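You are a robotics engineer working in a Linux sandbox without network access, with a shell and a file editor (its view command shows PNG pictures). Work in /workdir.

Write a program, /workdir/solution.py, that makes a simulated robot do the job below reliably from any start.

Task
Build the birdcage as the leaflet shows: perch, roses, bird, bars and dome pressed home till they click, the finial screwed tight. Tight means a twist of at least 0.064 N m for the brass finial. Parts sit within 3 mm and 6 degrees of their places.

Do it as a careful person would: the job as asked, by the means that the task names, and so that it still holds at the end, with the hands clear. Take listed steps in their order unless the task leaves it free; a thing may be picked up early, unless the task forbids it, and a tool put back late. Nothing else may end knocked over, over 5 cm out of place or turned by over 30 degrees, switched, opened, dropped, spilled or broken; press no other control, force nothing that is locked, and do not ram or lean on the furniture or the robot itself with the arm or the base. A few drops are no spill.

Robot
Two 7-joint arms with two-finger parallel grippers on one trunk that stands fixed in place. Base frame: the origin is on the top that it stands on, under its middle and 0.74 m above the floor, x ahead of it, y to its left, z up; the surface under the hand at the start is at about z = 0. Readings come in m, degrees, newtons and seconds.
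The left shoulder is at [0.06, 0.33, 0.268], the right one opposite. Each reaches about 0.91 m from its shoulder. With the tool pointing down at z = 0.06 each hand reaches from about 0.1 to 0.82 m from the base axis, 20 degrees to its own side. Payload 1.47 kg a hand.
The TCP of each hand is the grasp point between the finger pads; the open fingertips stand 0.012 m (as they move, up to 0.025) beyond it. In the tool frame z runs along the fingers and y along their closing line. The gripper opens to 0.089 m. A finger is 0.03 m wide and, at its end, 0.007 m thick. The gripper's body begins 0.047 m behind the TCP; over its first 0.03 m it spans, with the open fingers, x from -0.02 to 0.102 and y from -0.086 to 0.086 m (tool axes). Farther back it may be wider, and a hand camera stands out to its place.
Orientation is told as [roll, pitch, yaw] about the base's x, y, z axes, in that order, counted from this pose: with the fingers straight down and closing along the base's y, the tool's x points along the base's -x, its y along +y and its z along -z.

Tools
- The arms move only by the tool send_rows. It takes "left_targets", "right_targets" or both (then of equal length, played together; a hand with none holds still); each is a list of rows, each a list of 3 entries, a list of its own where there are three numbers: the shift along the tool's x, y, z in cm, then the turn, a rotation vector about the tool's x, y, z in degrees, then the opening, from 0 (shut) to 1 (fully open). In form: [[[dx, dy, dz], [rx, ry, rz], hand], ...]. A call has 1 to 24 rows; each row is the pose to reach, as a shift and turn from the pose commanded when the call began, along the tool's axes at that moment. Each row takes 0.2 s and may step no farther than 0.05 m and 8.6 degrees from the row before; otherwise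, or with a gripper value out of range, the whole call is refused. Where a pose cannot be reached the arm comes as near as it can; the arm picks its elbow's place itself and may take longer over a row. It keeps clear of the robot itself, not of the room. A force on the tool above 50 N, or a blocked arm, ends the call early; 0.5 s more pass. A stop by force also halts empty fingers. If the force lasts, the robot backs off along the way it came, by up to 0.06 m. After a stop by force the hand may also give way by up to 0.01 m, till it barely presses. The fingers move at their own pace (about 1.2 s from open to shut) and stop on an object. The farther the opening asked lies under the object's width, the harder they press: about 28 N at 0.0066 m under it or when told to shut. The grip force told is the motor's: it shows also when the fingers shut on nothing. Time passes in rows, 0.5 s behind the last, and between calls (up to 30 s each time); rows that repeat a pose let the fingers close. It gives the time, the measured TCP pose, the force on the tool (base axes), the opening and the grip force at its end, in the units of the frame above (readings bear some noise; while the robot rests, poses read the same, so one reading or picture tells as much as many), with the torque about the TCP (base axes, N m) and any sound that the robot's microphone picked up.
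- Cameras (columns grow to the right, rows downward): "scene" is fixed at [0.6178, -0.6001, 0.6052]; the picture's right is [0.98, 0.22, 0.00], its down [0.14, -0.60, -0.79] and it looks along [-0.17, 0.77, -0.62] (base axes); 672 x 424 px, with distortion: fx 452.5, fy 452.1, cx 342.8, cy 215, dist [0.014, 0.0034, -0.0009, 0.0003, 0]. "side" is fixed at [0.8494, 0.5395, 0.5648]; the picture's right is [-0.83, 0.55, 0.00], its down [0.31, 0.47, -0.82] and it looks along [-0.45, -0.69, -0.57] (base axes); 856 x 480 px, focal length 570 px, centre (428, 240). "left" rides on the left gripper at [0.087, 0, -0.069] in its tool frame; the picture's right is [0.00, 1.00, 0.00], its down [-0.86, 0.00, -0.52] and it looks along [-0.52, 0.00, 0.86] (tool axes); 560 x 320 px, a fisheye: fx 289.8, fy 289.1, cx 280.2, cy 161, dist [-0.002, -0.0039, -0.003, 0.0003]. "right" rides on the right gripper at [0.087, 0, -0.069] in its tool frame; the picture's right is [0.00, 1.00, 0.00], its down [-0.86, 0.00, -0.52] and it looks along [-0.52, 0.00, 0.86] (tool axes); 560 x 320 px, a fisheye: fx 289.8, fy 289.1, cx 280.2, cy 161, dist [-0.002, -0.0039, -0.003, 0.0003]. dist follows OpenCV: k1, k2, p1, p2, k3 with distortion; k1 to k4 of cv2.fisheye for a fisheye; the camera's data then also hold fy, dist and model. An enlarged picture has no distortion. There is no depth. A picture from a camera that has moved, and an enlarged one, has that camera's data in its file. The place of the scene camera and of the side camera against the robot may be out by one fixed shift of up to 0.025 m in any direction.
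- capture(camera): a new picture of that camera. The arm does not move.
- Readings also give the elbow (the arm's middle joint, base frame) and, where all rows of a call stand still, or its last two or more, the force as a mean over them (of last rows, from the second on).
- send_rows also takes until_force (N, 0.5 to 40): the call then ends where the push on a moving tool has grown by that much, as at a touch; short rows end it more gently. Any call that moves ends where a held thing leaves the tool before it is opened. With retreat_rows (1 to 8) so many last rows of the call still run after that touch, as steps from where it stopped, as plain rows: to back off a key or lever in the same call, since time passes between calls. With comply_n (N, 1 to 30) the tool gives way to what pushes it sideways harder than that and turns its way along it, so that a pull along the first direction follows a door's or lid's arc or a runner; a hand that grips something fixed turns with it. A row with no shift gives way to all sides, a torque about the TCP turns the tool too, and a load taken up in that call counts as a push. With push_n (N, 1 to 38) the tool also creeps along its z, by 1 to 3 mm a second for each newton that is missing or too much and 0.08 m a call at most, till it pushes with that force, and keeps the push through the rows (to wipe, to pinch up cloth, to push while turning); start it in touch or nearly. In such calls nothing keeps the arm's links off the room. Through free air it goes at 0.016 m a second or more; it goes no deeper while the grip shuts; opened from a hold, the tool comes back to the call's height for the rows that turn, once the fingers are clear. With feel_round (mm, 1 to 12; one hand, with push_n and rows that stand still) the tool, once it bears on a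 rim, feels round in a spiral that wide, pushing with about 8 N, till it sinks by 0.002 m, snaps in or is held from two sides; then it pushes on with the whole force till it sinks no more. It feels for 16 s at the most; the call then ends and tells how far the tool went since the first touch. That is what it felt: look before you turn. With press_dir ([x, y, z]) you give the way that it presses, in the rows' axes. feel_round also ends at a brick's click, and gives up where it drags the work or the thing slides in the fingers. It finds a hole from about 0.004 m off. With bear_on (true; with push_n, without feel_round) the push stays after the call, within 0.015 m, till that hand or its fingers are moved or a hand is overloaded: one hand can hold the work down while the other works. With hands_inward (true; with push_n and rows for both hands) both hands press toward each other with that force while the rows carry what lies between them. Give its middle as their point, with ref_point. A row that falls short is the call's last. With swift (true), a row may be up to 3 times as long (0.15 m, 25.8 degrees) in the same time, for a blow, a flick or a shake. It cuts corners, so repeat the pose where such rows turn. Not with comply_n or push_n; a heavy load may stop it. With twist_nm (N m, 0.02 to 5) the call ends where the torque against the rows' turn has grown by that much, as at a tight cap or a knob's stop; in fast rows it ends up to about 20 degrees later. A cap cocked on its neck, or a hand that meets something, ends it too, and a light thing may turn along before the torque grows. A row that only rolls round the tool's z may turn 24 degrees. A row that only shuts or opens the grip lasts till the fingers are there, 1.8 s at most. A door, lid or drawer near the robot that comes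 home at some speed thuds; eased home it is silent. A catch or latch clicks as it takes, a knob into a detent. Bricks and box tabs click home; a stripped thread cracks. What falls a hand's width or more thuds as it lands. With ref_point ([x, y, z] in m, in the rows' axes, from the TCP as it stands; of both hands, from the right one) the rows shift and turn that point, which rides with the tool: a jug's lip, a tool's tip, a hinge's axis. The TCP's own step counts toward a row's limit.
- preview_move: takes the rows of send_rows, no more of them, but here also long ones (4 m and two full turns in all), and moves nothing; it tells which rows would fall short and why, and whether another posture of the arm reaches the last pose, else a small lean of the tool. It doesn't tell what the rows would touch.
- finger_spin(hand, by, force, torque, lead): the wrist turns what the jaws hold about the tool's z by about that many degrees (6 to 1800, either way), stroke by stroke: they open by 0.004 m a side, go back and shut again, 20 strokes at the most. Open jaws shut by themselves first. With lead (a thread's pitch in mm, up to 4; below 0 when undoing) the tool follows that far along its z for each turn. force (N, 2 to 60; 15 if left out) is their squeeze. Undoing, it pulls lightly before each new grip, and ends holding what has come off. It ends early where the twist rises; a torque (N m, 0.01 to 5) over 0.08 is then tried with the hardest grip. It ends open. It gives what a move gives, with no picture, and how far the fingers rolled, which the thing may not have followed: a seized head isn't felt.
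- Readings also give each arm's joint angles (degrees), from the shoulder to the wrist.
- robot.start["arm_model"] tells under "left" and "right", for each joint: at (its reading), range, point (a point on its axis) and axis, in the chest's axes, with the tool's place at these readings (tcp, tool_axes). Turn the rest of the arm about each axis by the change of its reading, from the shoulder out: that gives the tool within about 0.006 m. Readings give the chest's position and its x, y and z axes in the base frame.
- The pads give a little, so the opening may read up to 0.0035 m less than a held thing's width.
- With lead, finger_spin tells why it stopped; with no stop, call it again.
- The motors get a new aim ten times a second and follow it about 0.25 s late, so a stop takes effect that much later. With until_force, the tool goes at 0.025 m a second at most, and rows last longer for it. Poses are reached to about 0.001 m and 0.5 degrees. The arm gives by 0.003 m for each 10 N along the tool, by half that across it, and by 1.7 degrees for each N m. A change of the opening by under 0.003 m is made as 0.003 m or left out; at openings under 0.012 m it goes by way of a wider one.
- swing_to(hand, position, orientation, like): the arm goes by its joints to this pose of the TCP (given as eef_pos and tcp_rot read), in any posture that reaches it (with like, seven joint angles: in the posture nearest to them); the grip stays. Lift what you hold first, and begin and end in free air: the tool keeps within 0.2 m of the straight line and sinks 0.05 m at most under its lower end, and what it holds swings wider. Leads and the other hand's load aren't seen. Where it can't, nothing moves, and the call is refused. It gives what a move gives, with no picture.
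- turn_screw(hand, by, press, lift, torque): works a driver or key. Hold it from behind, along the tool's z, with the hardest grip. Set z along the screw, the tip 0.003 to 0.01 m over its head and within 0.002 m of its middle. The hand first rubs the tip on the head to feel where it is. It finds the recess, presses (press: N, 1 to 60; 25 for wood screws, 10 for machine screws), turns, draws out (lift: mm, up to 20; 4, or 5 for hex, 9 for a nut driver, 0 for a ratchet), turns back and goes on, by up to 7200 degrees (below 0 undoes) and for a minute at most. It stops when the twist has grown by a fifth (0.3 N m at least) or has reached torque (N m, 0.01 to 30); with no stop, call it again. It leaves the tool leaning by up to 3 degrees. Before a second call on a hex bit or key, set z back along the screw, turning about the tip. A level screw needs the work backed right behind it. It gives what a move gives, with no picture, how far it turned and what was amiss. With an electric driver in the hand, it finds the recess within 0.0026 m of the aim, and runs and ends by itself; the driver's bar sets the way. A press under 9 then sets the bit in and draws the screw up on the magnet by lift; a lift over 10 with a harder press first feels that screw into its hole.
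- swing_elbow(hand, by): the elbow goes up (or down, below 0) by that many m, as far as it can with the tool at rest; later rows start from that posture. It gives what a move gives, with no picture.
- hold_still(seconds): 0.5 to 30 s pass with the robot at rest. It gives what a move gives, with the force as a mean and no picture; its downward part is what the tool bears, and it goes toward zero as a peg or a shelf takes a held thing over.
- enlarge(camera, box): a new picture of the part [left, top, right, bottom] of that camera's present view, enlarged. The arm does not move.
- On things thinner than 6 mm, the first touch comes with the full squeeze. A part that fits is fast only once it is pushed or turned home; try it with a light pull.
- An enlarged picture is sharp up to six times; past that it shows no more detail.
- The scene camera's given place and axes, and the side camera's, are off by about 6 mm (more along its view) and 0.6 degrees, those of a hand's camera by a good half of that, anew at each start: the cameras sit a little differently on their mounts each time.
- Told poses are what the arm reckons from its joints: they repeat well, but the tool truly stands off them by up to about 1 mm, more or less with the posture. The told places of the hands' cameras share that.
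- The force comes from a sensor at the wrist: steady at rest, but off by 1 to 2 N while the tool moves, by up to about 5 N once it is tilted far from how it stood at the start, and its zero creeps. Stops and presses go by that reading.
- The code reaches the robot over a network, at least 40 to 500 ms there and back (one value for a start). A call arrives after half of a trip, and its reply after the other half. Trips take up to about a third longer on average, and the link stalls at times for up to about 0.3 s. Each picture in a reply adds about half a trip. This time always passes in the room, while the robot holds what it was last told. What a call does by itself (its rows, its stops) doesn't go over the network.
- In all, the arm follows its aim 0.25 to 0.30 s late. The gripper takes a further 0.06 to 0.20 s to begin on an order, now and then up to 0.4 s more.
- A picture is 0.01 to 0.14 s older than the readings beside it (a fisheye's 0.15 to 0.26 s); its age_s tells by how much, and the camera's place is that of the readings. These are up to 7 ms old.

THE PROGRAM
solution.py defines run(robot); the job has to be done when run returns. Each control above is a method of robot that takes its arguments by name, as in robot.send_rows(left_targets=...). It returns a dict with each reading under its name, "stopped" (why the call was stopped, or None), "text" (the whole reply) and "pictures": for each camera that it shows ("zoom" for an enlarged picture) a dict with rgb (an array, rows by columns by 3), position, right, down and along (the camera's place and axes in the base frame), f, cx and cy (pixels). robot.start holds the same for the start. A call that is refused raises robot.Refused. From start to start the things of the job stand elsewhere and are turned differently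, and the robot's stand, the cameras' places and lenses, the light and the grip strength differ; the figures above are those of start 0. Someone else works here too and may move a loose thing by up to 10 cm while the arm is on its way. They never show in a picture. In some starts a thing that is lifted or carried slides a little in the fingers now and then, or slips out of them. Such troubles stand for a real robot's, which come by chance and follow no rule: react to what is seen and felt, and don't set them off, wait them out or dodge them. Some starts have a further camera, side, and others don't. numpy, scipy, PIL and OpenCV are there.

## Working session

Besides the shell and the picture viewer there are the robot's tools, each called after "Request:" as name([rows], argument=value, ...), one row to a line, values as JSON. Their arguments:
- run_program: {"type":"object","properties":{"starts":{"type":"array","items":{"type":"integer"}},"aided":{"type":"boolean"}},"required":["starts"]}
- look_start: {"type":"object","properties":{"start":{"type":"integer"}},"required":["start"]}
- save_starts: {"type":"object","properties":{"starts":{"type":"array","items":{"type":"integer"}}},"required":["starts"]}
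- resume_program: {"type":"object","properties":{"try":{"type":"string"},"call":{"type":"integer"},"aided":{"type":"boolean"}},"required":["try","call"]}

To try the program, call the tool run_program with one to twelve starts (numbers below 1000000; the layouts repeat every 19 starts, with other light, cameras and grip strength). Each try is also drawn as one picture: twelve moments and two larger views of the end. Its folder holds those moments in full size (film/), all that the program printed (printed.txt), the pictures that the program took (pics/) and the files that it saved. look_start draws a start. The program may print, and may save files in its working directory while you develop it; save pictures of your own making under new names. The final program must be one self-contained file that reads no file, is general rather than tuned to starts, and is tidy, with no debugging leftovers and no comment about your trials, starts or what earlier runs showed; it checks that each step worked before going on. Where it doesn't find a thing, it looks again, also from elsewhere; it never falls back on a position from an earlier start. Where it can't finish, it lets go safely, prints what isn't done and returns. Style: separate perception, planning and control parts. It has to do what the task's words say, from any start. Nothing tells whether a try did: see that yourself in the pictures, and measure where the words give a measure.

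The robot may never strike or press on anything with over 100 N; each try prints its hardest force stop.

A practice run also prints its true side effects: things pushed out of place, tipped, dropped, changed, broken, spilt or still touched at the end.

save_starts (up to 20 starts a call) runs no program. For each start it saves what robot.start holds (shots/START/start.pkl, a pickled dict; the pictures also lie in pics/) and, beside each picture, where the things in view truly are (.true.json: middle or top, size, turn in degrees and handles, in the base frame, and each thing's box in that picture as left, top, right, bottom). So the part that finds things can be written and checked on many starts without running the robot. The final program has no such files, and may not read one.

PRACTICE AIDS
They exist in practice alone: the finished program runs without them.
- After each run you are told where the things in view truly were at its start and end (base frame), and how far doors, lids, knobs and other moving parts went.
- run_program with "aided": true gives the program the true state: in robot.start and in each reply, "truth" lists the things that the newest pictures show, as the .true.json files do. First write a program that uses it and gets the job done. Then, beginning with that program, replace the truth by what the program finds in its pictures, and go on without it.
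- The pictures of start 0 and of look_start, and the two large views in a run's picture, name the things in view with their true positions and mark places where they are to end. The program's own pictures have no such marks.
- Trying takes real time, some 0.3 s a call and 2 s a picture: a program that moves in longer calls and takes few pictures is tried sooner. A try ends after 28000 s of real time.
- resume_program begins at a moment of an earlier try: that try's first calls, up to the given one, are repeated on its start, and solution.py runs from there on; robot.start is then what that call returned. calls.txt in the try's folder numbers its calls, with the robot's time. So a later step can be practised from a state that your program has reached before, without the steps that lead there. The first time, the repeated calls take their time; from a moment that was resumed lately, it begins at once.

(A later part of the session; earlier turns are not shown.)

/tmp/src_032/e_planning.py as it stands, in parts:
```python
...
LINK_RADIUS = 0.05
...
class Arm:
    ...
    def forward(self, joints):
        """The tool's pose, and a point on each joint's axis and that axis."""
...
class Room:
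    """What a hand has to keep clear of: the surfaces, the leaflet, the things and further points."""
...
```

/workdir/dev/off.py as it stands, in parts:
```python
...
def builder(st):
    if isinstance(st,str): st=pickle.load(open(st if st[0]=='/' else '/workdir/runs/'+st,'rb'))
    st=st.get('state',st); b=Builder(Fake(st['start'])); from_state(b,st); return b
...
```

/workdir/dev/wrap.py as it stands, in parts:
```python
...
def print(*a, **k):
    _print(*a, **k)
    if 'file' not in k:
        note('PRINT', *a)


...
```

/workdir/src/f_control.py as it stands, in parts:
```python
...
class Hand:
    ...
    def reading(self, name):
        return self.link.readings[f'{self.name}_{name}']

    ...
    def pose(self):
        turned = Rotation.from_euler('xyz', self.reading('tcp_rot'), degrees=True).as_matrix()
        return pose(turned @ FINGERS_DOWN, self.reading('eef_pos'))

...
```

```bash
cd /workdir; cat src/f_control.py
```

```text
# ======================================================================================================
# Control: moving, feeling and looking with one hand
# ======================================================================================================

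NOMINAL_EYE = pose(axes((-0.517, 0, 0.856), Y), (0.087, 0, -0.068))
LEAST_GRIP_STEP = 3.05 * MM


class Mishap(Exception):
    """A step didn't work out."""


class Loss(Mishap):
    """A part has left the fingers."""


class BadGrip(Mishap):
    """A part is of no use the way it sits in the fingers."""


class Link:
    """The robot, its latest readings and what it has heard."""

    def __init__(self, robot):
        self.robot, self.readings, self.clicked = robot, robot.start, False

    def call(self, name, **arguments):
        try:
            reply = getattr(self.robot, name)(**arguments)
        except self.robot.Refused as refusal:
            raise Mishap(f'{name} was refused: {refusal}') from refusal
        if 'left_eef_pos' in reply:
            self.readings = reply
        self.clicked |= any(line.startswith('heard') and ('snap' in line or 'click' in line)
                            for line in reply['text'].splitlines())
        return reply


class Hand:
    def __init__(self, link, name):
        self.link, self.name = link, name
        start = link.robot.start
        chest = pose(np.array(start['chest axes']).T, start['chest position'])
        self.arm = Arm(start['arm_model'][name], chest, 1 if name == 'left' else -1)
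        self.aim = self.pose          # the pose last commanded, which the rows count from
        self.asked = self.opening     # the opening last commanded
        self.eye = NOMINAL_EYE        # the camera's pose in the tool's frame
        self.calibrated = False
        self.lens = self.cast = None
        self.load = None              # the thing in the fingers, with its place told in the tool's frame
        self.held_by = None           # the grasp that holds it
        self.idle_force, self.idle_torque = np.zeros(3), 0.0

    def reading(self, name):
        return self.link.readings[f'{self.name}_{name}']

    @property
    def pose(self):
        turned = Rotation.from_euler('xyz', self.reading('tcp_rot'), degrees=True).as_matrix()
        return pose(turned @ FINGERS_DOWN, self.reading('eef_pos'))

    @property
    def joints(self):
        return np.radians(self.reading('joint angles'))

    @property
    def opening(self):
        return round(max(self.reading('grip_width'), 0), 3)

    @property
    def push(self):
        """The force on the tool beyond that in free air."""
        return self.reading('ft_force') - self.idle_force

    def holds(self):
        return self.reading('grip_width') > self.asked + 1.2 * MM

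    def check_load(self):
        if self.load and not self.holds():
            lost, self.load = self.load, None
            raise Loss(f'the {lost.kind.name} slipped out of the fingers')

    def send(self, poses, **options):
        rows = []
        for target in poses:
            twist = twist_to(np.eye(4), inverse(self.aim) @ target)
            rows.append([(100 * twist[:3]).tolist(), np.degrees(twist[3:]).tolist(), min(float(self.asked / FULL_OPENING), 1)])
        return self.link.call('send_rows', **{f'{self.name}_targets': rows}, **options)

    def move(self, target, step=0.025, rest=0, **stop):
        """Goes straight to a pose. With a stop (until_force or twist_nm) it tells whether that ended the move."""
        twist = twist_to(self.aim, target)
        if np.abs(twist).max() < 1e-6 and not rest:
            return False
        count = int(max(np.linalg.norm(twist[:3]) / step, np.degrees(np.linalg.norm(twist[3:])) / 6)) + 1
        poses = [between(self.aim, target, (index + 1) / count) for index in range(count)] + [target] * rest
        for first in range(0, len(poses), 24):
            rows = poses[first:first + 24]
            stopped = self.send(rows, **stop)['stopped']
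            if stopped:
                way = rows[-1][:3, 3] - self.aim[:3, 3]
                share = (self.pose[:3, 3] - self.aim[:3, 3]) @ way / (way @ way + 1e-12)
                self.aim = between(self.aim, rows[-1], share) if 'until_force' in stop else self.pose
                self.check_load()
                if not stop:
                    raise Mishap(f'the {self.name} hand was stopped: {stopped}')
                return True
            self.aim = rows[-1]
        self.check_load()
        return False

    def shift(self, shift, **options):
        return self.move(shifted(self.aim, shift), **options)

    def swing(self, tool, joints):
        """Goes to a pose by the joints, and tells whether the robot took the order."""
        if np.abs(twist_to(self.aim, tool)).max() < 1e-6:
            return True
        angles = Rotation.from_matrix(tool[:3, :3] @ FINGERS_DOWN).as_euler('xyz', degrees=True)
        try:
            stopped = self.link.call('swing_to', hand=self.name, position=tool[:3, 3].tolist(),
                                     orientation=angles.tolist(), like=np.degrees(joints).tolist())['stopped']
        except Mishap as refusal:
            note('refused', refusal)
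            return False
        self.aim = self.pose if stopped else tool
        self.check_load()
        if stopped:
            raise Mishap(f'the {self.name} arm was stopped: {stopped}')
        return True

    def tare(self):
        self.idle_force, self.idle_torque = np.array(self.reading('ft_force')), self.reading('ft_torque')[2]

    def grip(self, opening):
        """Sets the opening, and waits for fingers that have not yet got there or met something."""
        self.asked = float(np.clip(opening, 0, FULL_OPENING))
        self.send([self.aim])
        if self.opening < self.asked - 2 * MM or self.holds() and self.reading('gripper_force') < 2:
            note('grip waits', self.asked, self.reading('grip_width'), self.reading('gripper_force'))
            self.link.call('hold_still', seconds=0.7)

    def grip_lightly(self, first):
        """Closes to an opening and then on till it presses with some 16 N. A small step goes by way of a wider opening."""
        asked = first
        while asked > first - 15 * MM:
            self.grip(asked)
            force = self.reading('gripper_force')
            note('grasp', asked, self.reading('grip_width'), force, self.push)
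            if force > 13 and self.holds():
                break
            step = max(17.5 - force, 4) / 4.2 * MM
            if step < LEAST_GRIP_STEP:
                self.grip(asked + LEAST_GRIP_STEP)
            asked -= step

    def grasp(self, kind, grasp):
        """Makes a grasp where the hand is; a light one on a rose's paper petals."""
        opening = self.asked
        if kind is rose and grasp.width > 6 * MM:
            self.grip_lightly(grasp.width + (2 if grasp.rough else -2) * MM)
        else:
            self.grip(0)
            note('grasp', 0, self.reading('grip_width'), self.reading('gripper_force'), self.push)
        if not self.holds() or not grasp.rough and abs(self.opening - grasp.width) > max(3.5 * MM, 0.18 * grasp.width):
            self.grip(opening)
            raise Mishap(f'the fingers did not close on the {kind.name}')
        planned = inverse(self.pose) @ self.aim
        centred = shifted(planned, -carry(planned, fingertips(grasp.width) * Z)[1] * Y)
        self.load, self.held_by = Thing(kind, centred @ inverse(grasp.tool)), grasp

    def let_go(self, slack):
        self.load = None
        self.grip(self.opening + 2 * slack)

    def leave(self, slack, distance=STAND_OFF):
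        """Lets go and backs off along the fingers."""
        self.let_go(slack)
        self.move(backed(self.aim, distance), step=0.01)

    def press(self, most_force, lowest):
        """Pushes straight down, step by step, till a click, a force or a height."""
        line = self.pose
        inward = unit((self.arm.shoulder - line[:3, 3]) * (1, 1, 0))
        for _ in range(45):
            if self.link.clicked or self.push[2] > most_force or self.pose[2, 3] < lowest:
                break
            # Under load the arm yields away from its shoulder; each step makes up for that.
            step = 0.6 * twist_to(self.pose, line)
            step[:3] += 0.15 * MM * self.push + 0.5 * MM * inward * (self.push[2] > 2)
            step[2] = -MM
            self.move(twisted(self.aim, step, self.aim[:3, 3]), rest=1)
            note('press', self.push, twist_to(line, self.pose) * np.r_[[1000] * 3, [57.3] * 3])
        self.relax()

    def relax(self):
        self.move(self.pose, step=2 * MM)

    def roll(self, angle, axis, **stop):
        """Turns the tool clockwise, seen from above, about an upright axis. Tells whether a stop ended that."""
        count = int(abs(angle) / 100) + 1
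        return any(self.move(twisted(self.aim, np.r_[ORIGIN, -np.radians(angle / count) * Z], axis), **stop) for _ in range(count))

    def tighten(self, axis, torque):
        """Turns in small steps, and tells whether two of them running met this torque."""
        met = 0
        for _ in range(30):
            self.roll(2.5, axis)
            met = met + 1 if self.reading('ft_torque')[2] - self.idle_torque > torque else 0
            note('tighten', str(self.reading('ft_torque')), self.push, self.pose[:3, 3])
            if met == 2:
                break
        return met == 2

    def view(self, reply):
        data = next(iter(reply['pictures'].values()))
        if self.cast is None:
            self.cast = board_hue(data['rgb'])
        picture = Picture(data, board_hue(data['rgb'], self.cast))
        view = View(picture, self.pose @ self.eye, np.zeros(picture.size[::-1], np.uint8))
        return view.behind(gripper_solids(self.opening)[:8], self.pose, (0.5 if self.calibrated else 6) * MM)

    def look(self):
        """The whole picture of this hand's camera, taken once the arms are at rest."""
        self.link.call('hold_still', seconds=0.5)
        view = self.view(self.link.call('capture', camera=self.name))
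        self.lens = view.picture
        return view

    def enlarge(self, centre, half):
        half = np.clip(half, self.lens.size[0] / 12, self.lens.size[1] / 2 - 1)
        centre = np.clip(centre, half, self.lens.size - half)
        return self.view(self.link.call('enlarge', camera=self.name, box=np.r_[centre - half, centre + half].tolist()))

    def look_at(self, point, size):
        """An enlarged picture of what lies round a point, taken once the arms are at rest."""
        self.link.call('hold_still', seconds=0.5)
        local = carry(inverse(self.pose @ self.eye), point)
        return self.enlarge(self.lens.project(local[None])[0], self.lens.focal[0] * size / 2 / np.linalg.norm(local))
```

```bash
cd /workdir; head -c 29000 src/g_job.py
```

```text
# ======================================================================================================
# The job
# ======================================================================================================

STEPS = [(kind, pose(turn(Z, 90 if kind is bird else 0), np.array(seat) * MM)) for kind, seats in (
    (perch, [ORIGIN]), (rose, ROSE_HOLES), (bird, [41 * Z]), (bar, BAR_HOLES), (ring, [100 * Z]), (dome, [109 * Z]),
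    (finial, [171 * Z])) for seat in seats]
PECKS = [ORIGIN] * 2 + [radius * MM * heading(angle) for radius in (0.6, 1.3) for angle in (0, 180, 60, 240, 120, 300)]
OUTLOOKS = (0.43, 0), (0.46, -0.05), (0.38, 0.04)      # the x and the sideways shift of one survey after another
ATTEMPTS = 9
TOUCH = 3.0               # N
HOVER = 25 * MM
STROKE = 270              # degrees of the wrist's roll for one grip on the finial
PITCH = 1 * MM
TIGHT = 0.12              # N m; well above the 0.064 asked for, as the torque reads up to 0.02 off


class Builder:
    def __init__(self, robot):
        self.link = Link(robot)
        self.hands = [Hand(self.link, name) for name in ('left', 'right')]
        self.scene = Scene()
        self.plan = Planner(self.scene, self.hands)
        self.outlooks = itertools.cycle(OUTLOOKS)

    def holder(self):
        return next((hand for hand in self.hands if hand.load), None)

    # Getting about

    def travel(self, hand, tool):
        """Takes a hand to a pose, if need be by way of its resting place."""
        def went(aim):
            for above, beyond, joints in itertools.islice(self.plan.routes(hand, aim), 8):
                note('route', hand.name, above[:3, 3], beyond[:3, 3], aim[:3, 3], np.degrees(joints).round())
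                hand.move(above)
                if hand.swing(beyond, joints):
                    hand.move(aim)
                    return True
            return False

        if tool is None:
            raise Mishap(f'the {hand.name} hand has no room')
        if not (went(tool) or went(self.plan.rest(hand)) and went(tool)):
            raise Mishap(f'the {hand.name} hand has no way to its aim')

    def park(self, hand):
        if np.linalg.norm((hand.pose - self.plan.rest(hand))[:3, 3]) > 0.03:
            self.travel(hand, self.plan.rest(hand))

    def set_fingers(self, hand, opening):
        """Moves the empty fingers, at the hand's resting place if they could touch something where they are."""
        room = self.plan.room_for(hand)
        if min(room.gripper_gap(hand.pose, round(width, 3)) for width in np.linspace(hand.opening, opening, 6)) < 0.01:
            self.park(hand)
        hand.grip(opening)

    def work_with(self, hand, tool):
        self.park(self.plan.other(hand))
        self.travel(hand, tool)

    # Looking

    def scan(self):
        """For each hand, wide and enlarged views of its half of the table from straight above."""
        views, (x, aside) = {hand: [] for hand in self.hands}, next(self.outlooks)
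        for hand, y in itertools.product(self.hands, np.add((0.07, 0.22, 0.4), aside)):
            if not hand.load and hand.asked < FULL_OPENING:
                self.set_fingers(hand, FULL_OPENING)
            self.work_with(hand, camera_aimed(hand, np.array([x, hand.arm.side * y, 0]), 0.37, -Z, hand.arm.side * Y))
            views[hand].append(hand.look())
            views[hand] += [hand.enlarge(hand.lens.size * (column, 0.45), hand.lens.size[0] / 6) for column in (0.37, 0.63)]
        return views

    def calibrate(self, hand):
        """Finds how a hand's camera sits on it, from three views of the plinth between which only the wrist rolls."""
        centre, views = np.r_[self.scene.plinth.place[:2, 3], PLINTH_TOP], []
        self.work_with(hand, fingers_down(centre + 0.22 * Z, 40 * hand.arm.side))
        hand.shift(-0.078 * Z)
        for yaw in (40, 140, 240):
            self.travel(hand, fingers_down(centre + 0.142 * Z, yaw * hand.arm.side))
            views.append(hand.look_at(centre, 0.14))
        hand.shift(0.078 * Z)
        result = fit(HOLES, pose(axes(Z, self.scene.plinth.place[:3, 0]), centre), views,
                     spread((5, 5, 0.05), (0.2, 0.2, 3)), 12 * MM, camera_leeway=spread(4, 0.5))
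        views = [replace(view, camera=view.camera @ result.camera_error) for view in views]
        self.scene.plinth.place = self.scene.cage_turned(result.place, views, 45)
        note('calibrate', hand.name, result.score, result.place[:3, 3], twist_to(np.eye(4), result.camera_error) / spread(1, 1),
             views=views, shape=HOLES, place=self.scene.plinth.place)
        if result.score < 0.7:
            raise Mishap('the plinth is not where it was seen')
        hand.eye, hand.calibrated = hand.eye @ result.camera_error, True
        return result.camera_error

    def survey(self):
        views = self.scan()
        everything = sum(views.values(), [])
        if self.scene.plinth is None:
            self.scene.read_fixtures(everything)
        if not self.scene.read_plinth(everything):
            raise Mishap('the plinth is not to be seen')
        for hand in reversed(self.hands):
            if not hand.calibrated:
                error = self.calibrate(hand)
                for view in views[hand]:
                    view.camera = view.camera @ error
                self.scene.read_fixtures(everything)
        placed = [thing.kind for thing in self.scene.built + [hand.load for hand in self.hands if hand.load]]
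        self.scene.read_things(everything, {kind: kind.count - placed.count(kind) for kind, _ in STEPS},
                               Thing(*STEPS[len(self.scene.built)]))
        self.scene.known = True
        note('survey', scene=self.scene, views=everything)

    def inspect(self, hand, thing, views):
        """Adds the hand's view of a loose thing to the views, and sets the thing's place by them."""
        views.append(hand.look_at(thing.middle, 2 * thing.kind.shape.radius + 0.035))
        self.scene.known = self.scene.refit(thing, views) if len(views) > 1 else self.scene.find_again(thing, views[0])
        note('inspect', thing.kind.name, self.scene.known, thing.score, thing.middle, thing.place[:3, 2],
             views=views, shape=thing.kind.shape, place=thing.place)
        if not self.scene.known:
            raise Mishap(f'the {thing.kind.name} is not where it was seen')

    def gauge(self, hand):
        """Measures how the load sits in the fingers, from three sides with the other hand's camera."""
        load, watcher, views = hand.load, self.plan.other(hand), []
        if load.kind in (ring, dome):
            views = [hand.look_at(carry(hand.pose, load.middle), 0.15).relative_to(hand.pose)]
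            result = fit(load.kind.shape, load.place, views, spread(3, 4), 6 * MM)
        else:
            self.park(watcher)
            watcher.grip(FULL_OPENING)
            point, shown, watching = self.plan.gauging(hand)
            self.work_with(hand, shown[0])
            self.travel(watcher, watching)
            for tool in shown:
                self.travel(hand, tool)
                view = watcher.look_at(carry(hand.pose, load.middle), 2 * load.kind.shape.radius + 0.02)
                views.append(view.behind(gripper_solids(hand.opening), hand.pose).relative_to(hand.pose))
            result = fit_held(load, views)
        note('gauge', load.kind.name, result.score, twist_to(load.place, result.place) / spread(1, 1),
             twist_to(np.eye(4), result.camera_error) / spread(1, 1),
             views=views, shape=load.kind.shape, place=result.place, error=result.camera_error)
        if result.score < 0.4:
            raise BadGrip(f'the {load.kind.name} is not to be made out in the fingers')
        load.place = result.place

    def sight(self, hand, tool):
        """Looks at the cage from two sides above a pose of the tool, and tells that pose anew by what it sees."""
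        before, views, load, host = self.scene.plinth.place, [], hand.load, HOSTS[hand.load.kind]
        for post in self.plan.sighting(hand, shifted(tool, (load.kind.peg + HOVER) * Z)):
            self.work_with(hand, post)
            view = hand.look_at(carry(before, host.middle), 0.15)
            views.append(view.behind(load.kind.shape.solids, hand.pose @ load.place))
        self.scene.known = self.scene.refit_cage(views, host)
        if not self.scene.known:
            raise Mishap('the cage is not where it was seen')
        return self.scene.plinth.place @ inverse(before) @ tool

    # Taking parts

    def reach(self, hand, tool):
        """Comes in along the fingers, stopping at a touch."""
        hand.move(backed(tool, (tool[:3, 3] - hand.aim[:3, 3]) @ tool[:3, 2]))
        if hand.move(backed(tool, 6 * MM), step=4 * MM, until_force=5) or hand.move(tool, step=1.5 * MM, until_force=4):
            short = (tool[:3, 3] - hand.pose[:3, 3]) @ tool[:3, 2]
            note('reach touched', short / MM, hand.push)
            if short > 4 * MM:
                raise Mishap(f'the {hand.name} hand met something on its way in')
            hand.move(backed(tool, short + MM))

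    def pick_up(self, kind, goal):
        sequel = self.plan.sequel(kind, goal)
        thing, pick = self.plan.choosing(kind, sequel)
        if thing is None:
            self.scene.known = False
            raise Mishap(f'no {kind.name} is to be seen')
        hand, views = pick.hand if pick else self.hands[int(thing.middle[1] < 0)], []
        self.set_fingers(hand, FULL_OPENING)
        for _ in range(1 if pick and kind is not rose else 2):
            self.work_with(hand, self.plan.viewpoint(hand, thing, unlike=pick.tool if pick and not views else hand.pose))
            self.inspect(hand, thing, views)
        for _ in range(3):
            pick, planned = self.plan.picking(thing, sequel)[1], thing.place
            if pick is None:
                break
            hand = pick.hand
            note('pick', hand.name, pick.grasp.rough or GRASPS[kind].index(pick.grasp), pick.grasp.fits, pick.tool[:3, 3], pick.tool[:3, 2], pick.opening)
            self.set_fingers(hand, pick.opening)
            self.work_with(hand, backed(pick.tool, STAND_OFF))
            self.inspect(hand, thing, views)
            tool = thing.place @ inverse(planned) @ pick.tool
            if self.plan.still_good(pick, tool, thing):
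                self.plan.in_vain.append(tool)
                self.reach(hand, tool)
                hand.grasp(kind, pick.grasp)
                self.plan.in_vain.clear()
                self.scene.loose.remove(thing)
                hand.move(self.plan.withdrawal(hand), step=0.01)
                return hand
        thing.score = 0
        raise Mishap(f'there is no room to take the {kind.name}')

    def hand_over(self, giver, tool, pick):
        taker, kind = pick.hand, giver.load.kind
        self.set_fingers(taker, pick.opening)
        self.work_with(giver, tool)
        self.travel(taker, backed(pick.tool, STAND_OFF))
        planned, size = giver.load.place, 2 * kind.shape.radius + 0.025
        if kind is rose:
            views = [taker.look_at(carry(giver.pose, giver.load.middle), size).relative_to(giver.pose)]
            result = fit_rose([planned], views)
        else:
            views = [hand.look_at(carry(giver.pose, giver.load.middle), size).behind(gripper_solids(other.opening), other.pose)
                     .relative_to(giver.pose) for hand, other in ((giver, taker), (taker, giver))]
            result = fit(kind.shape, planned, views, spread(3, 8), 8 * MM)
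        note('handover', result.score, twist_to(planned, result.place) / spread(1, 1), views=views, shape=kind.shape,
             place=result.place)
        if result.score < 0.3:
            raise BadGrip(f'the {kind.name} is not to be made out in the fingers')
        self.reach(taker, giver.pose @ result.place @ inverse(giver.pose @ planned) @ pick.tool)
        taker.grasp(kind, pick.grasp)
        giver.leave(5 * MM, STAND_OFF + 0.02)
        return taker

    def set_down(self, hand, place):
        thing, tool = Thing(hand.load.kind, place), place @ inverse(hand.load.place)
        self.work_with(hand, shifted(tool, 0.03 * Z))
        hand.move(shifted(tool, -3 * MM * Z), step=1.5 * MM, until_force=TOUCH)
        hand.move(shifted(hand.pose, MM * Z))
        hand.leave(4 * MM)
        self.scene.loose.append(thing)

    def take(self, kind, goal):
        """Tells the hand that ends up holding a part of this kind in a way in which it can be fitted."""
        for _ in range(4):
            hand = self.holder() or self.pick_up(kind, goal)
            if not hand.held_by.fits and not hand.held_by.rough:
                _, meeting = self.plan.handover(hand, kind, hand.load.place, hand.opening)
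                hand = self.hand_over(hand, *meeting) if meeting else hand
            if hand.held_by.fits:
                return hand
            _, place = self.plan.setting_down(hand, kind, hand.load.place, hand.opening)
            if place is None:
                raise BadGrip(f'the {kind.name} cannot be set down the way it is held')
            self.set_down(hand, place)
        raise Mishap(f'the {kind.name} cannot be turned upright')

    # Fitting parts

    def enter(self, hand, tool):
        """Lowers the load half way into its seat, trying the spots round about if it lands on the rim."""
        peg = hand.load.kind.peg
        foot = carry(hand.load.place, -peg * Z)
        for peck in PECKS:
            hand.move(shifted(tool, peck + (peg + 3 * MM) * Z), step=8 * MM, rest=1)
            hand.tare()
            hand.move(shifted(tool, peck + (peg - 6.5 * MM) * Z), step=MM, until_force=7)
            depth = peg + tool[2, 3] - hand.pose[2, 3]
            note('peck', peck / MM, depth / MM, hand.push, (carry(hand.pose, foot) - carry(tool, foot)) / MM)
            if depth > hand.load.kind.entry:
                return
            hand.shift(4 * MM * Z)
        hand.shift(HOVER * Z)
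        raise Mishap(f'the {hand.load.kind.name} did not find its seat')

    def snap(self, hand, tool, thing):
        """Presses the load home as this thing and lets go of it; the ring just comes to lie on the bars."""
        kind, self.link.clicked = thing.kind, False
        self.enter(hand, tool)
        with contextlib.suppress(Loss):
            hand.press(kind.force, tool[2, 3] - 5 * MM)
        note('pressed', self.link.clicked, (hand.pose[:3, 3] - tool[:3, 3]) / MM)
        home = hand.pose[2, 3] < tool[2, 3] + 2.5 * MM if kind is ring else self.link.clicked
        if hand.load and not home and kind is not rose:
            hand.move(shifted(tool, (kind.peg + HOVER) * Z), step=3 * MM)
            raise BadGrip(f'the {kind.name} did not go home')
        hand.leave(3 * MM)
        if not home:
            self.tamp(hand, thing)

    def tamp(self, hand, thing):
        """Presses a thing that stands in its seat home with the shut fingers."""
        known, self.scene.known, tool = self.scene.known, False, self.plan.tamping(hand, thing)
        if tool is not None:
            self.set_fingers(hand, 0)
            self.travel(hand, shifted(tool, STAND_OFF * Z))
            hand.move(shifted(tool, (thing.kind.peg + 3 * MM) * Z), rest=1)
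            hand.tare()
            hand.move(tool, step=MM, until_force=TOUCH)
            hand.press(thing.kind.force, tool[2, 3] - 4 * MM)
            note('tamped', self.link.clicked, (hand.pose[:3, 3] - tool[:3, 3]) / MM)
            hand.shift(STAND_OFF * Z, step=0.01)
        if not self.link.clicked:
            raise Mishap(f'the {thing.kind.name} did not go home')
        self.scene.known = known

    def screw(self, hand, tool):
        """Screws the finial down stroke by stroke and tightens it, bearing on it so that the cage doesn't turn along."""
        axis, grasp = carry(tool, hand.load.place[:3, 3]), hand.held_by
        hand.move(shifted(tool, (finial.peg + HOVER) * Z))
        hand.roll(-STROKE / 2 - hand.arm.roll_sense * np.degrees(hand.joints[6]), axis)
        self.enter(hand, shifted(hand.aim, -(finial.peg + HOVER) * Z))
        start, seated = pose(hand.aim[:3, :3], hand.pose[:3, 3]), False
        axis = carry(start, hand.load.place[:3, 3])
        for stroke in range(1, 13):
            hand.move(shifted(start, (hand.pose[2, 3] - start[2, 3] - 5 * MM) * Z), step=2 * MM)
            if seated and hand.tighten(axis, TIGHT):
                hand.relax()
                hand.leave(3 * MM)
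                return
            seated = hand.roll(STROKE - turned_from(start, hand.aim), axis, twist_nm=0.07)
            note('stroke', stroke, seated, hand.push, (hand.pose[:3, 3] - tool[:3, 3]) / MM, np.degrees(hand.joints[6]))
            hand.relax()
            hand.let_go(4 * MM)
            hand.roll(-turned_from(start, hand.aim), axis)
            height = max(start[2, 3] - stroke * STROKE / 360 * PITCH, tool[2, 3]) + MM
            hand.move(shifted(start, (height - start[2, 3]) * Z))
            hand.tare()
            hand.grasp(finial, grasp)
        hand.leave(3 * MM)
        raise Mishap('the finial did not get tight')

    def fit_part(self, kind, seat):
        hand = self.take(kind, self.scene.plinth.place @ seat)
        self.gauge(hand)
        _, tool = self.plan.seating(hand, kind, hand.load.place, self.scene.plinth.place @ seat, hand.opening)
        if tool is None:
            raise BadGrip(f'there is no room to fit the {kind.name}')
        tool = self.sight(hand, tool)
        note('ready', builder=self)
        if kind is finial:
            self.screw(hand, tool)
        else:
            self.snap(hand, tool, Thing(kind, self.scene.plinth.place @ seat))
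        self.scene.built.append(Thing(kind, seat))

    # The job as a whole

    def draw_back(self):
        for hand in self.hands:
            if self.plan.gap_at(hand, hand.pose, self.plan.room_for(hand)) < 0.02:
                hand.aim = hand.pose
                hand.move(backed(hand.pose, STAND_OFF), step=5 * MM, until_force=8)

    def put_down(self, hand):
        """Lowers the load over a free spot, whichever way it sits in the fingers, and lets go of it there."""
        self.scene.known = False
        self.work_with(hand, self.plan.lowering(hand))
        hand.shift((BOARD_HEIGHT + fingertips(hand.opening) + 2 * MM - hand.aim[2, 3]) * Z, step=4 * MM, until_force=TOUCH)
        hand.leave(5 * MM, 0.12)

    def attempt(self, action, *arguments):
        """Tells whether an action worked, and prints what went wrong if it didn't."""
        try:
            action(*arguments)
        except Mishap as mishap:
            print(f'{mishap}.'.capitalize())
            self.scene.known &= not isinstance(mishap, Loss)
            if action != self.draw_back:
                self.attempt(self.draw_back)
            if isinstance(mishap, BadGrip):
                self.attempt(self.put_down, self.holder())
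            return False
        return True

    def next_step(self):
        note('step', len(self.scene.built), builder=self)
        if not self.scene.known:
            self.survey()
            note('step', len(self.scene.built), 'surveyed', builder=self)
        self.fit_part(*STEPS[len(self.scene.built)])

    def build(self):
        failures = 0
        while len(self.scene.built) < len(STEPS) and failures < ATTEMPTS:
            failures = 0 if self.attempt(self.next_step) else failures + 1
            self.scene.known &= failures == 0 or failures % 2 == 1
            if failures % 4 == 3 and self.holder():
                self.attempt(self.put_down, self.holder())
        if self.holder():
            self.attempt(self.put_down, self.holder())
        for hand in self.hands:
            self.attempt(self.park, hand)
        left = [kind.name for kind, _ in STEPS[len(self.scene.built):]]
        print(f'Not fitted: {", ".join(left)}.' if left else 'The birdcage is built.')


def run(robot):
    Builder(robot).build()
```

```bash
cd /workdir; tail -c +29001 src/g_job.py; cat dev/e3.py; cat dev/wrap.py
```

```text
# random drops for testing the recovery
DROP = dict(perch=0.25, rose=0.25, bird=0.25, bar=0.15, ring=0.8, dome=0.8, finial=0.8)
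def experiment(b):
    rng = np.random.default_rng(int(abs(_D['start']['left_eef_pos'][0]) * 1e6 + abs(_D['start']['right_eef_pos'][1]) * 1e7) + _D['calls'])
    plan, swing = {}, Hand.swing
    def dropping(hand, tool, joints):
        if not hand.load or np.abs(twist_to(hand.aim, tool)).max() < 1e-6:
            return swing(hand, tool, joints)
        step, name = len(b.scene.built), hand.load.kind.name
        if step not in plan:
            plan[step] = int(rng.integers(0, 2 if name in ('ring', 'dome') else 5)) if rng.random() < DROP[name] else -1
        plan[step] -= 1
        if plan[step] != -1:
            return swing(hand, tool, joints)
        way = tool[:3, 3] - hand.aim[:3, 3]
        share = rng.uniform(0.3, 1)
        room = b.plan.room_for(hand)
        if np.linalg.norm(way) > 0.05 and all(b.plan.gap_at(hand, shifted(hand.aim, way * s), room) > 0.01 for s in np.linspace(0, share, 12)):
            count = int(np.linalg.norm(way) * share / 0.02) + 1
            rows = [[(100 * (way * share * (i + 1) / count) @ hand.aim[:3, :3]).tolist(), [0, 0, 0],
                     float((hand.asked if i < count - 2 else hand.opening + 0.012) / FULL_OPENING)] for i in range(count)]
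            hand.link.call('send_rows', **{f'{hand.name}_targets': rows})
            hand.aim = hand.pose
        else:
            swing(hand, tool, joints)
        note('DROP', name, carry(hand.pose, hand.load.middle), hand.pose[:3, 2])
        hand.leave(6 * MM, 0)
        raise Loss(f'the {name} was dropped on purpose')
    Hand.swing = dropping
    b.build()


# ---------------------------------------------------------------- development wrapper
import base64, pickle, time, traceback, os
np.set_printoptions(precision=4, suppress=True, linewidth=200)
KINDS = {k.name: k for k in (plinth, ring, dome, bird, rose, finial, perch, bar, stand)}
_D = dict(calls=0, t=0.0, log=None, n=0, rec=[], truth={}, pics=0)


class _Stop(Exception):
    pass


def _thing(t): return t and (t.kind.name, t.place, t.score)
def _unthing(t): return t and Thing(KINDS[t[0]], t[1], t[2])


def to_state(b):
    s = b.scene
    sc = {k: v for k, v in vars(s).items() if k not in ('loose', 'plinth', 'built')}
    hands = []
    for h in b.hands:
        d = {k: v for k, v in vars(h).items() if k not in ('link', 'arm', 'lens', 'load', 'held_by')}
        lens = h.lens and {k: getattr(h.lens, k) for k in ('size', 'focal', 'centre', 'fisheye')}
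        hands.append((d, lens, _thing(h.load), h.load and vars(h.held_by)))
    return dict(scene=sc, loose=[_thing(t) for t in s.loose], plinth=_thing(s.plinth), built=[_thing(t) for t in s.built],
                hands=hands, start={k: v for k, v in _D['start'].items() if k not in ('pictures', 'truth')},
                readings={k: v for k, v in b.link.readings.items() if k not in ('pictures', 'truth')}, call=_D['calls'])


def from_state(b, st):
    s = b.scene
    vars(s).update(st['scene']); s.leaflet = (np.atleast_1d(s.leaflet[0]), *s.leaflet[1:])
    s.loose, s.plinth, s.built = [_unthing(t) for t in st['loose']], _unthing(st['plinth']), [_unthing(t) for t in st['built']]
    for h, (d, lens, load, held) in zip(b.hands, st['hands']):
        vars(h).update(d)
        if lens:
            h.lens = Picture.__new__(Picture); vars(h.lens).update(lens)
        h.load, h.held_by = _unthing(load), held and Grasp(**held)
    b.link.readings = st['readings']


def _overlay(view, items, error=None):
    v = view if error is None else replace(view, camera=view.camera @ error)
    im = (255 * (v.picture.rgb[:, :, ::-1] / 255.) ** 0.7).astype(np.uint8).copy()
    im[v.hidden > 0] = im[v.hidden > 0] // 2 + np.uint8([60, 0, 0])
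    for sh, pl in items:
        if v.picture.contains(v.project(carry(pl, sh.cloud))).any():
            for u in joined(outline(sh, pl, v))[1][::2]:
                cv2.circle(im, tuple(np.round(u * 16).astype(int)), 8, (0, 255, 0), -1, cv2.LINE_AA, 4)
    return im


def _packed(v):
    p = v.picture
    return dict(index=p.index, camera=v.camera, hidden=np.packbits(v.hidden > 0), shape=v.hidden.shape, cast=p.cast, data=p.data)


_picture_init = Picture.__init__


def _picture(self, data, cast):
    _picture_init(self, data, cast)
    self.rgb, self.index, self.cast = data['rgb'], data.get('index'), cast
    self.data = {k: v for k, v in data.items() if k != 'rgb'}


Picture.__init__ = _picture


def note(*a, views=None, shape=None, place=None, error=None, scene=None, builder=None, **extra):
    if _D['log'] is None:
        return
    tag = ''
    if views is not None:
        _D['n'] += 1
        tag = f" [{_D['n']:03d}]"
        items = [(t.kind.shape, t.place) for t in scene.things()] if scene else [(shape, place)]
        ims = [_overlay(v, items, error) for v in (views[::3] if scene else views[-4:])]
        top = max(im.shape[0] for im in ims)
        ims = [cv2.copyMakeBorder(im, 0, top - im.shape[0], 0, 0, cv2.BORDER_CONSTANT) for im in ims]
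        cv2.imwrite(f"n{_D['n']:03d}_{a[0]}.jpg", np.vstack([np.hstack(ims[:3]), np.hstack(ims[3:])]) if len(ims) == 6 else np.hstack(ims))
        pickle.dump(dict(views=[_packed(v) for v in views], place=place, error=error, text=a, truth=dict(_D['truth']),
                         state=to_state(_D['builder'])), open(f"n{_D['n']:03d}.pkl", 'wb'))
    text = ' '.join(f'{x:.4g}' if isinstance(x, float) else str(np.round(x, 2) if isinstance(x, np.ndarray) and np.abs(x).max() > 1.01 else x) for x in a)
    print(f"{_D['calls']:4d} {_D['t']:6.1f} {time.process_time():5.0f} {text}{tag}", file=_D['log'], flush=True)
    if scene:
        for t in scene.things():
            print('       ', t.kind.name, f'{t.score:.2f}', (t.middle / MM).round(1), t.place[:3, 2].round(2), file=_D['log'], flush=True)
    if builder:
        pickle.dump(to_state(builder), open(f"state_{_D['calls']:04d}.pkl", 'wb'))
        if len(builder.scene.built) >= STOP_AT and builder.scene.known:
            raise _Stop


class _Robot:
    def __init__(self, robot, start):
        self._robot, self.start, self.Refused = robot, start, robot.Refused

    def __getattr__(self, name):
        def call(**k):
            _D['calls'] += 1
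            r = getattr(self._robot, name)(**k)
            _D['t'] = r.get('time_s', _D['t'])
            for p in r.get('pictures', {}).values():
                _D['pics'] += 1
                p['index'] = _D['pics']
                cv2.imwrite(f"p{_D['pics']:03d}.png", p['rgb'][:, :, ::-1])
            if r.get('truth'):
                _D['truth'] = {i: t for i, t in enumerate(r['truth'])}
            heard = [l for l in r['text'].splitlines() if l.startswith('heard')]
            if heard or r.get('stopped') or name == 'finger_spin':
                note('   ', name, r.get('stopped'), heard, r['text'] if name == 'finger_spin' else '')
            return r
        return call


_print = print


def print(*a, **k):
    _print(*a, **k)
    if 'file' not in k:
        note('PRINT', *a)


def run(robot):
    _D['log'] = open('log.txt', 'w')
    import faulthandler, resource
    faulthandler.enable(_D['log'])
    note('limits', resource.getrlimit(resource.RLIMIT_AS), resource.getrlimit(resource.RLIMIT_DATA), resource.getrlimit(resource.RLIMIT_CPU), cv2.__version__)
    state = RESUME and pickle.loads(base64.b64decode(RESUME))
    _D['start'] = state['start'] if state else robot.start
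    _D['calls'] = state['call'] if state else 0
    b = _D['builder'] = Builder(_Robot(robot, _D['start']))
    if state:
        from_state(b, state)
    try:
        if 'experiment' in globals():
            experiment(b)
        else:
            b.build()
    except _Stop:
        pass
    except Exception:
        print(traceback.format_exc()[-1500:])
    print('built', len(b.scene.built), 'time', round(_D['t']), 'cpu', round(time.process_time()), 'MB', resource.getrusage(resource.RUSAGE_SELF).ru_maxrss // 1024)
```

```bash
cd /workdir; ls runs | grep 035; grep -n "PRINT\|DROP\|blocked\|refused" runs/035_start114/log.txt | head -30; cat B L
```

```text
035_start114
035_start115
035_start116
035_start117
035_start118
035_start119
035_start120
035_start122
035_start125
035_start131
154: 229  479.9    67 DROP rose [0.3996 0.0205 0.1098] [ 0.1944  0.2071 -0.9588]
155: 230  481.5    67 PRINT The rose was dropped on purpose.
214: 305  661.4   180 refused swing_to was refused: it found no way there; nothing moved
216: 307  663.4   180 refused swing_to was refused: it found no way there; nothing moved
218: 309  665.3   180 refused swing_to was refused: it found no way there; nothing moved
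220: 311  667.2   180 refused swing_to was refused: it found no way there; nothing moved
222: 313  669.5   180 refused swing_to was refused: it found no way there; nothing moved
224: 315  671.5   180 refused swing_to was refused: it found no way there; nothing moved
226: 317  673.4   180 refused swing_to was refused: it found no way there; nothing moved
228: 319  675.3   180 refused swing_to was refused: it found no way there; nothing moved
273: 388  810.5   185 DROP bird [0.4727 0.045  0.1349] [-0.2993 -0.2312 -0.9257]
274: 389  812.0   185 PRINT The bird was dropped on purpose.
321: 437  892.0   197 refused swing_to was refused: it found no way there; nothing moved
323: 439  894.4   197 refused swing_to was refused: it found no way there; nothing moved
325: 441  896.4   197 refused swing_to was refused: it found no way there; nothing moved
327: 443  898.4   197 refused swing_to was refused: it found no way there; nothing moved
329: 445  900.3   197 refused swing_to was refused: it found no way there; nothing moved
331: 447  902.8   197 refused swing_to was refused: it found no way there; nothing moved
333: 449  904.8   198 refused swing_to was refused: it found no way there; nothing moved
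335: 451  906.7   198 refused swing_to was refused: it found no way there; nothing moved
463: 655 1319.5   211 DROP bar [0.4703 0.0567 0.1402] [-0.0027  0.4237 -0.9058]
464: 656 1321.1   211 PRINT The bar was dropped on purpose.
549: 761 1516.5   226 DROP bar [0.5202 0.104  0.2002] [ 0.     -0.4223 -0.9065]
551: 762 1518.1   226 PRINT The bar was dropped on purpose.
740:1029 2033.2   274 refused swing_to was refused: it found no way there; nothing moved
742:1031 2039.2   274     swing_to stopped (left hand): the arm was blocked (upper arm on something outside); the commanded pose is now the measured one [] 
743:1031 2039.2   274 PRINT The left arm was stopped: stopped (left hand): the arm was blocked (upper arm on something outside); the commanded pose is now the measured one.
745:1032 2040.8   275 PRINT The left hand has no way to its aim.
747:1032 2040.8   275 PRINT The left hand has no way to its aim.
748:1032 2040.8   275 PRINT The left hand has no way to its aim.
#!/bin/bash
# B run from to: brief log
W=${W:-120} ./L $1 ${2:-0} ${3:-99999} | grep -v ' press \| step \|calibrate\|ready\|snap\|pressed True\|tighten\|stroke\|thud\|on purpose' | awk '{$2="";$3="";print}' | tr -s ' '
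#!/bin/bash
# L run [from-call] [to-call] : log without routes and survey lists
awk -v a=${2:-0} -v b=${3:-99999} '$1+0>=a && $1+0<=b && $0 !~ /^        / && $4!="route" && $0 !~ /changed by as much/' /workdir/runs/$1/log.txt | tr -s ' ' | cut -c1-${W:-170}
```

```bash
cd /workdir; sed -n 728,760p runs/035_start114/log.txt | cut -c1-220; grep -n "^1029\|^1030\|^1031\|^1032\|^ *10[23][0-9]" runs/035_start114/calls.txt | cut -c1-400 | tail -12; ls runs/035_start114 | grep -v "^p\|^n" | tail -20; cat dev/off.py
```

```text
1010 1991.6   266 press [ 0.2  0.5 13.8] [ 0.1   0.1  -1.8  -0.07  0.07 -0.2 ]
1011 1993.0   266     send_rows None ['heard: snap'] 
1011 1993.0   266 press [ 0.6 -0.7 13.5] [-0.6   0.1  -3.1  -0.07  0.07 -0.2 ]
1012 1994.9   266 pressed True [-0.001   0.1054  0.3716]
1014 1998.3   266 step 11
1015 2003.5   269 route left [ 0.3981 -0.0476  0.185 ] [0.5605 0.1575 0.1317] [0.5605 0.1575 0.1317] [ 44.  19. -28. 111.  11.  52. -49.]
1018 2008.9   269 inspect bar True 0.6233 [0.5611 0.1584 0.0142] [ 0.7876  0.614  -0.0513] [070]
1018 2008.9   271 pick left 49 False [0.5804 0.1641 0.0378] [ 0.2748  0.5137 -0.8128] 0.018
1019 2013.7   271 route left [0.5605 0.1575 0.1317] [0.568  0.141  0.0744] [0.568  0.141  0.0744] [ 54.  31. -24. 110. -32.  49. -93.]
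1022 2017.3   271 inspect bar True 0.6233 [0.561  0.1586 0.0146] [ 0.7922  0.609  -0.0394] [071]
1026 2026.0   272 grasp 0 0.006 26.6 [0.2 0.1 0.5]
1028 2033.2   274 route left [0.638  0.2329 0.0564] [ 0.46   -0.0481  0.269 ] [ 0.46   -0.0481  0.224 ] [ 63.   1. -36. 127.  82.  53.  62.]
1029 2033.2   274 refused swing_to was refused: it found no way there; nothing moved
1029 2033.2   274 route left [0.638  0.2329 0.1014] [ 0.46   -0.0481  0.224 ] [ 0.46   -0.0481  0.224 ] [ 63.   7. -37. 128.  88.  55.  55.]
1031 2039.2   274     swing_to stopped (left hand): the arm was blocked (upper arm on something outside); the commanded pose is now the measured one [] 
1031 2039.2   274 PRINT The left arm was stopped: stopped (left hand): the arm was blocked (upper arm on something outside); the commanded pose is now the measured one.
1031 2039.2   274 step 11
1032 2040.8   275 PRINT The left hand has no way to its aim.
1032 2040.8   275 step 11
1032 2040.8   275 PRINT The left hand has no way to its aim.
1032 2040.8   275 PRINT The left hand has no way to its aim.
1032 2040.8   275 step 11
1032 2040.8   275 PRINT The left hand has no way to its aim.
1032 2040.8   275 step 11
1032 2040.8   275 PRINT The left hand has no way to its aim.
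1032 2040.8   275 step 11
1032 2040.8   275 PRINT The left hand has no way to its aim.
1032 2040.8   276 step 11
1032 2040.8   276 PRINT The left hand has no way to its aim.
1032 2040.8   276 PRINT The left hand has no way to its aim.
1032 2040.8   276 step 11
1032 2040.8   276 PRINT The left hand has no way to its aim.
1032 2040.8   276 step 11
state_0564.pkl
state_0582.pkl
state_0617.pkl
state_0634.pkl
state_0656.pkl
state_0689.pkl
state_0723.pkl
state_0741.pkl
state_0762.pkl
state_0795.pkl
state_0829.pkl
state_0845.pkl
state_0878.pkl
state_0896.pkl
state_0928.pkl
state_0948.pkl
state_0997.pkl
state_1014.pkl
state_1031.pkl
state_1032.pkl
"""offline: rebuild a Builder from a state or note dump"""
exec(open("/workdir/dev/lib.py").read())
STOP_AT=99; RESUME=None; _p=print
exec(open('/workdir/dev/wrap.py').read()); print=_p
class Fake:
    Refused=Exception
    def __init__(s,start): s.start=start
def builder(st):
    if isinstance(st,str): st=pickle.load(open(st if st[0]=='/' else '/workdir/runs/'+st,'rb'))
    st=st.get('state',st); b=Builder(Fake(st['start'])); from_state(b,st); return b
def load(run,n):
    d=pickle.load(open(f'/workdir/runs/{run}/n{n:03d}.pkl','rb')); vs=[]
    for v in d['views']:
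        rgb=cv2.imread(f"/workdir/runs/{run}/p{v['index']:03d}.png")[:,:,::-1].copy()
        vs.append(View(Picture(dict(v['data'],rgb=rgb),board_hue(rgb,v['cast'])),v['camera'],np.unpackbits(v['hidden'])[:v['shape'][0]*v['shape'][1]].reshape(v['shape'])))
    d['views']=vs; d['b']=builder(d['state']); return d
```

```bash
cd /workdir; cat > dev/t50.py <<'E'
exec(open("/workdir/dev/off.py").read())
b=builder('035_start114/state_1031.pkl')
h=b.hands[0]
print(np.degrees(h.joints).round(1), h.pose[:3,3], h.reading('elbow'))
print(b.scene.leaflet)
balls=h.arm.balls(h.joints); room=Room(b.scene)
print(np.c_[balls, room.tree.query(balls)[0]-LINK_RADIUS].round(3))
t,p,d=h.arm.forward(h.joints); print(p.round(3)); print(d.round(2))
print(np.degrees(h.arm.low),np.degrees(h.arm.high))
E
python3 dev/t50.py; ls runs/035_start114/film; ls runs/035_start114/*.png runs/035_start114/*.txt | grep -v "/p[0-9]"; tail -5 runs/035_start114/calls.txt | cut -c1-600
```

```text
[ 43.1  57.8 -28.3  57.2   4.6 109.  -43.8] [0.5383 0.1381 0.1115] [0.2761, 0.1618, 0.3849]
(array([0.   , 0.259]), np.float64(-0.2079999999999998), np.float64(0.20600000000000057))
[[ 0.002  0.268  0.268  0.044]
 [ 0.057  0.247  0.291 -0.001]
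 [ 0.112  0.226  0.315  0.013]
 [ 0.167  0.204  0.338  0.066]
 [ 0.221  0.183  0.362  0.124]
 [ 0.276  0.162  0.385  0.183]
 [ 0.276  0.162  0.385  0.183]
 [ 0.344  0.142  0.378  0.208]
 [ 0.411  0.122  0.371  0.195]
 [ 0.478  0.102  0.364  0.196]
 [ 0.546  0.082  0.357  0.208]
 [ 0.613  0.062  0.35   0.237]
 [ 0.613  0.062  0.35   0.237]
 [ 0.595  0.023  0.335  0.211]
 [ 0.595  0.023  0.335  0.211]
 [ 0.614  0.03   0.295  0.196]
 [ 0.632  0.036  0.256  0.189]]
[[0.06  0.33  0.268]
 [0.06  0.33  0.268]
 [0.241 0.161 0.424]
 [0.276 0.162 0.385]
 [0.595 0.023 0.335]
 [0.595 0.023 0.335]
 [0.609 0.062 0.219]]
[[ 0.    0.   -1.  ]
 [ 0.68  0.73  0.  ]
 [-0.62  0.58 -0.53]
 [ 0.42  0.82  0.4 ]
 [-0.89  0.29  0.34]
 [ 0.4   0.85  0.33]
 [ 0.47 -0.5   0.72]]
[-169. -110. -169.    3. -169.  -89. -169.] [169. 112. 169. 175. 169. 172. 169.]
00_0s.png
01_44s.png
02_123s.png
03_184s.png
04_293s.png
05_458s.png
06_734s.png
07_961s.png
08_1183s.png
09_1386s.png
10_1706s.png
11_2041s.png
runs/035_start114/calls.txt
runs/035_start114/film.png
runs/035_start114/log.txt
runs/035_start114/printed.txt
1011 2030.7 s send_rows
1012 2033.2 s send_rows
1013 2035.5 s send_rows
1014 2039.2 s swing_to
1015 2040.8 s send_rows
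```

View /workdir/runs/035_start114/film/11_2041s.png

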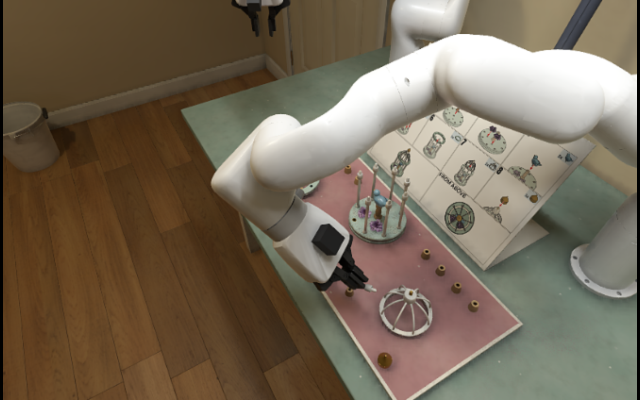

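```bash
cd /workdir; cat runs/035_start114/printed.txt | tail -8; for r in runs/0[23]*; do c=$(grep -c "refused swing" $r/log.txt 2>/dev/null); b=$(grep -c "blocked" $r/log.txt 2>/dev/null); echo -n "$(basename $r):$c/$b "; done; echo; grep -h blocked runs/0[23]*/log.txt | grep -v PRINT | cut -c1-160
```

```text
The left hand has no way to its aim.
The left hand has no way to its aim.
The left hand has no way to its aim.
The left hand has no way to its aim.
The left hand has no way to its aim.
The left hand has no way to its aim.
Not fitted: bar, ring, dome, finial.
built 11 time 2041 cpu 277 MB 413
020_start18:0/0 021_start18:0/0 022_start18:0/0 023_start0:0/0 023_start10:0/0 023_start18:0/0 023_start2:0/0 023_start7:0/0 024_start0:0/0 024_start10:0/0 024_start16:0/0 024_start2:0/0 024_start5:0/0 024_start7:0/0 025_start7:0/0 026_start7:0/0 027_start19:0/0 027_start20:0/0 027_start22:0/0 027_start25:0/0 027_start27:0/0 027_start28:0/0 027_start30:0/0 027_start31:0/0 027_start32:0/0 027_start33:0/0 027_start34:0/0 027_start36:0/0 028_start38:0/0 028_start39:0/0 028_start41:0/0 028_start44:0/0 028_start46:0/0 028_start47:0/0 028_start49:0/0 028_start51:0/0 029_start52:0/0 029_start53:3/0 029_start54:0/0 029_start55:0/0 029_start56:4/0 029_start58:0/0 029_start63:0/0 029_start68:0/0 030_start57:0/0 030_start59:0/0 030_start60:0/0 030_start62:2/0 030_start65:3/0 030_start66:0/0 030_start77:0/0 030_start82:4/0 031_start79:1/0 031_start87:2/0 031_start88:0/0 031_start89:0/0 031_start92:1/0 031_start93:2/0 031_start94:11/0 031_start96:11/0 032_start101:0/0 032_start103:0/0 032_start104:0/0 032_start105:0/0 032_start106:0/0 032_start107:6/0 032_start108:8/0 032_start111:25/0 032_start112:0/0 032_start113:0/0 032_start95:0/0 032_start99:0/0 033_start112:0/0 034_start99:0/0 035_start114:17/2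 035_start115:8/0 035_start116:8/0 035_start117:0/0 035_start118:0/0 035_start119:3/0 035_start120:0/0 035_start122:0/0 035_start125:1/0 035_start131:1/0 
1031 2039.2   274     swing_to stopped (left hand): the arm was blocked (upper arm on something outside); the commanded pose is now the measured one [] 
```

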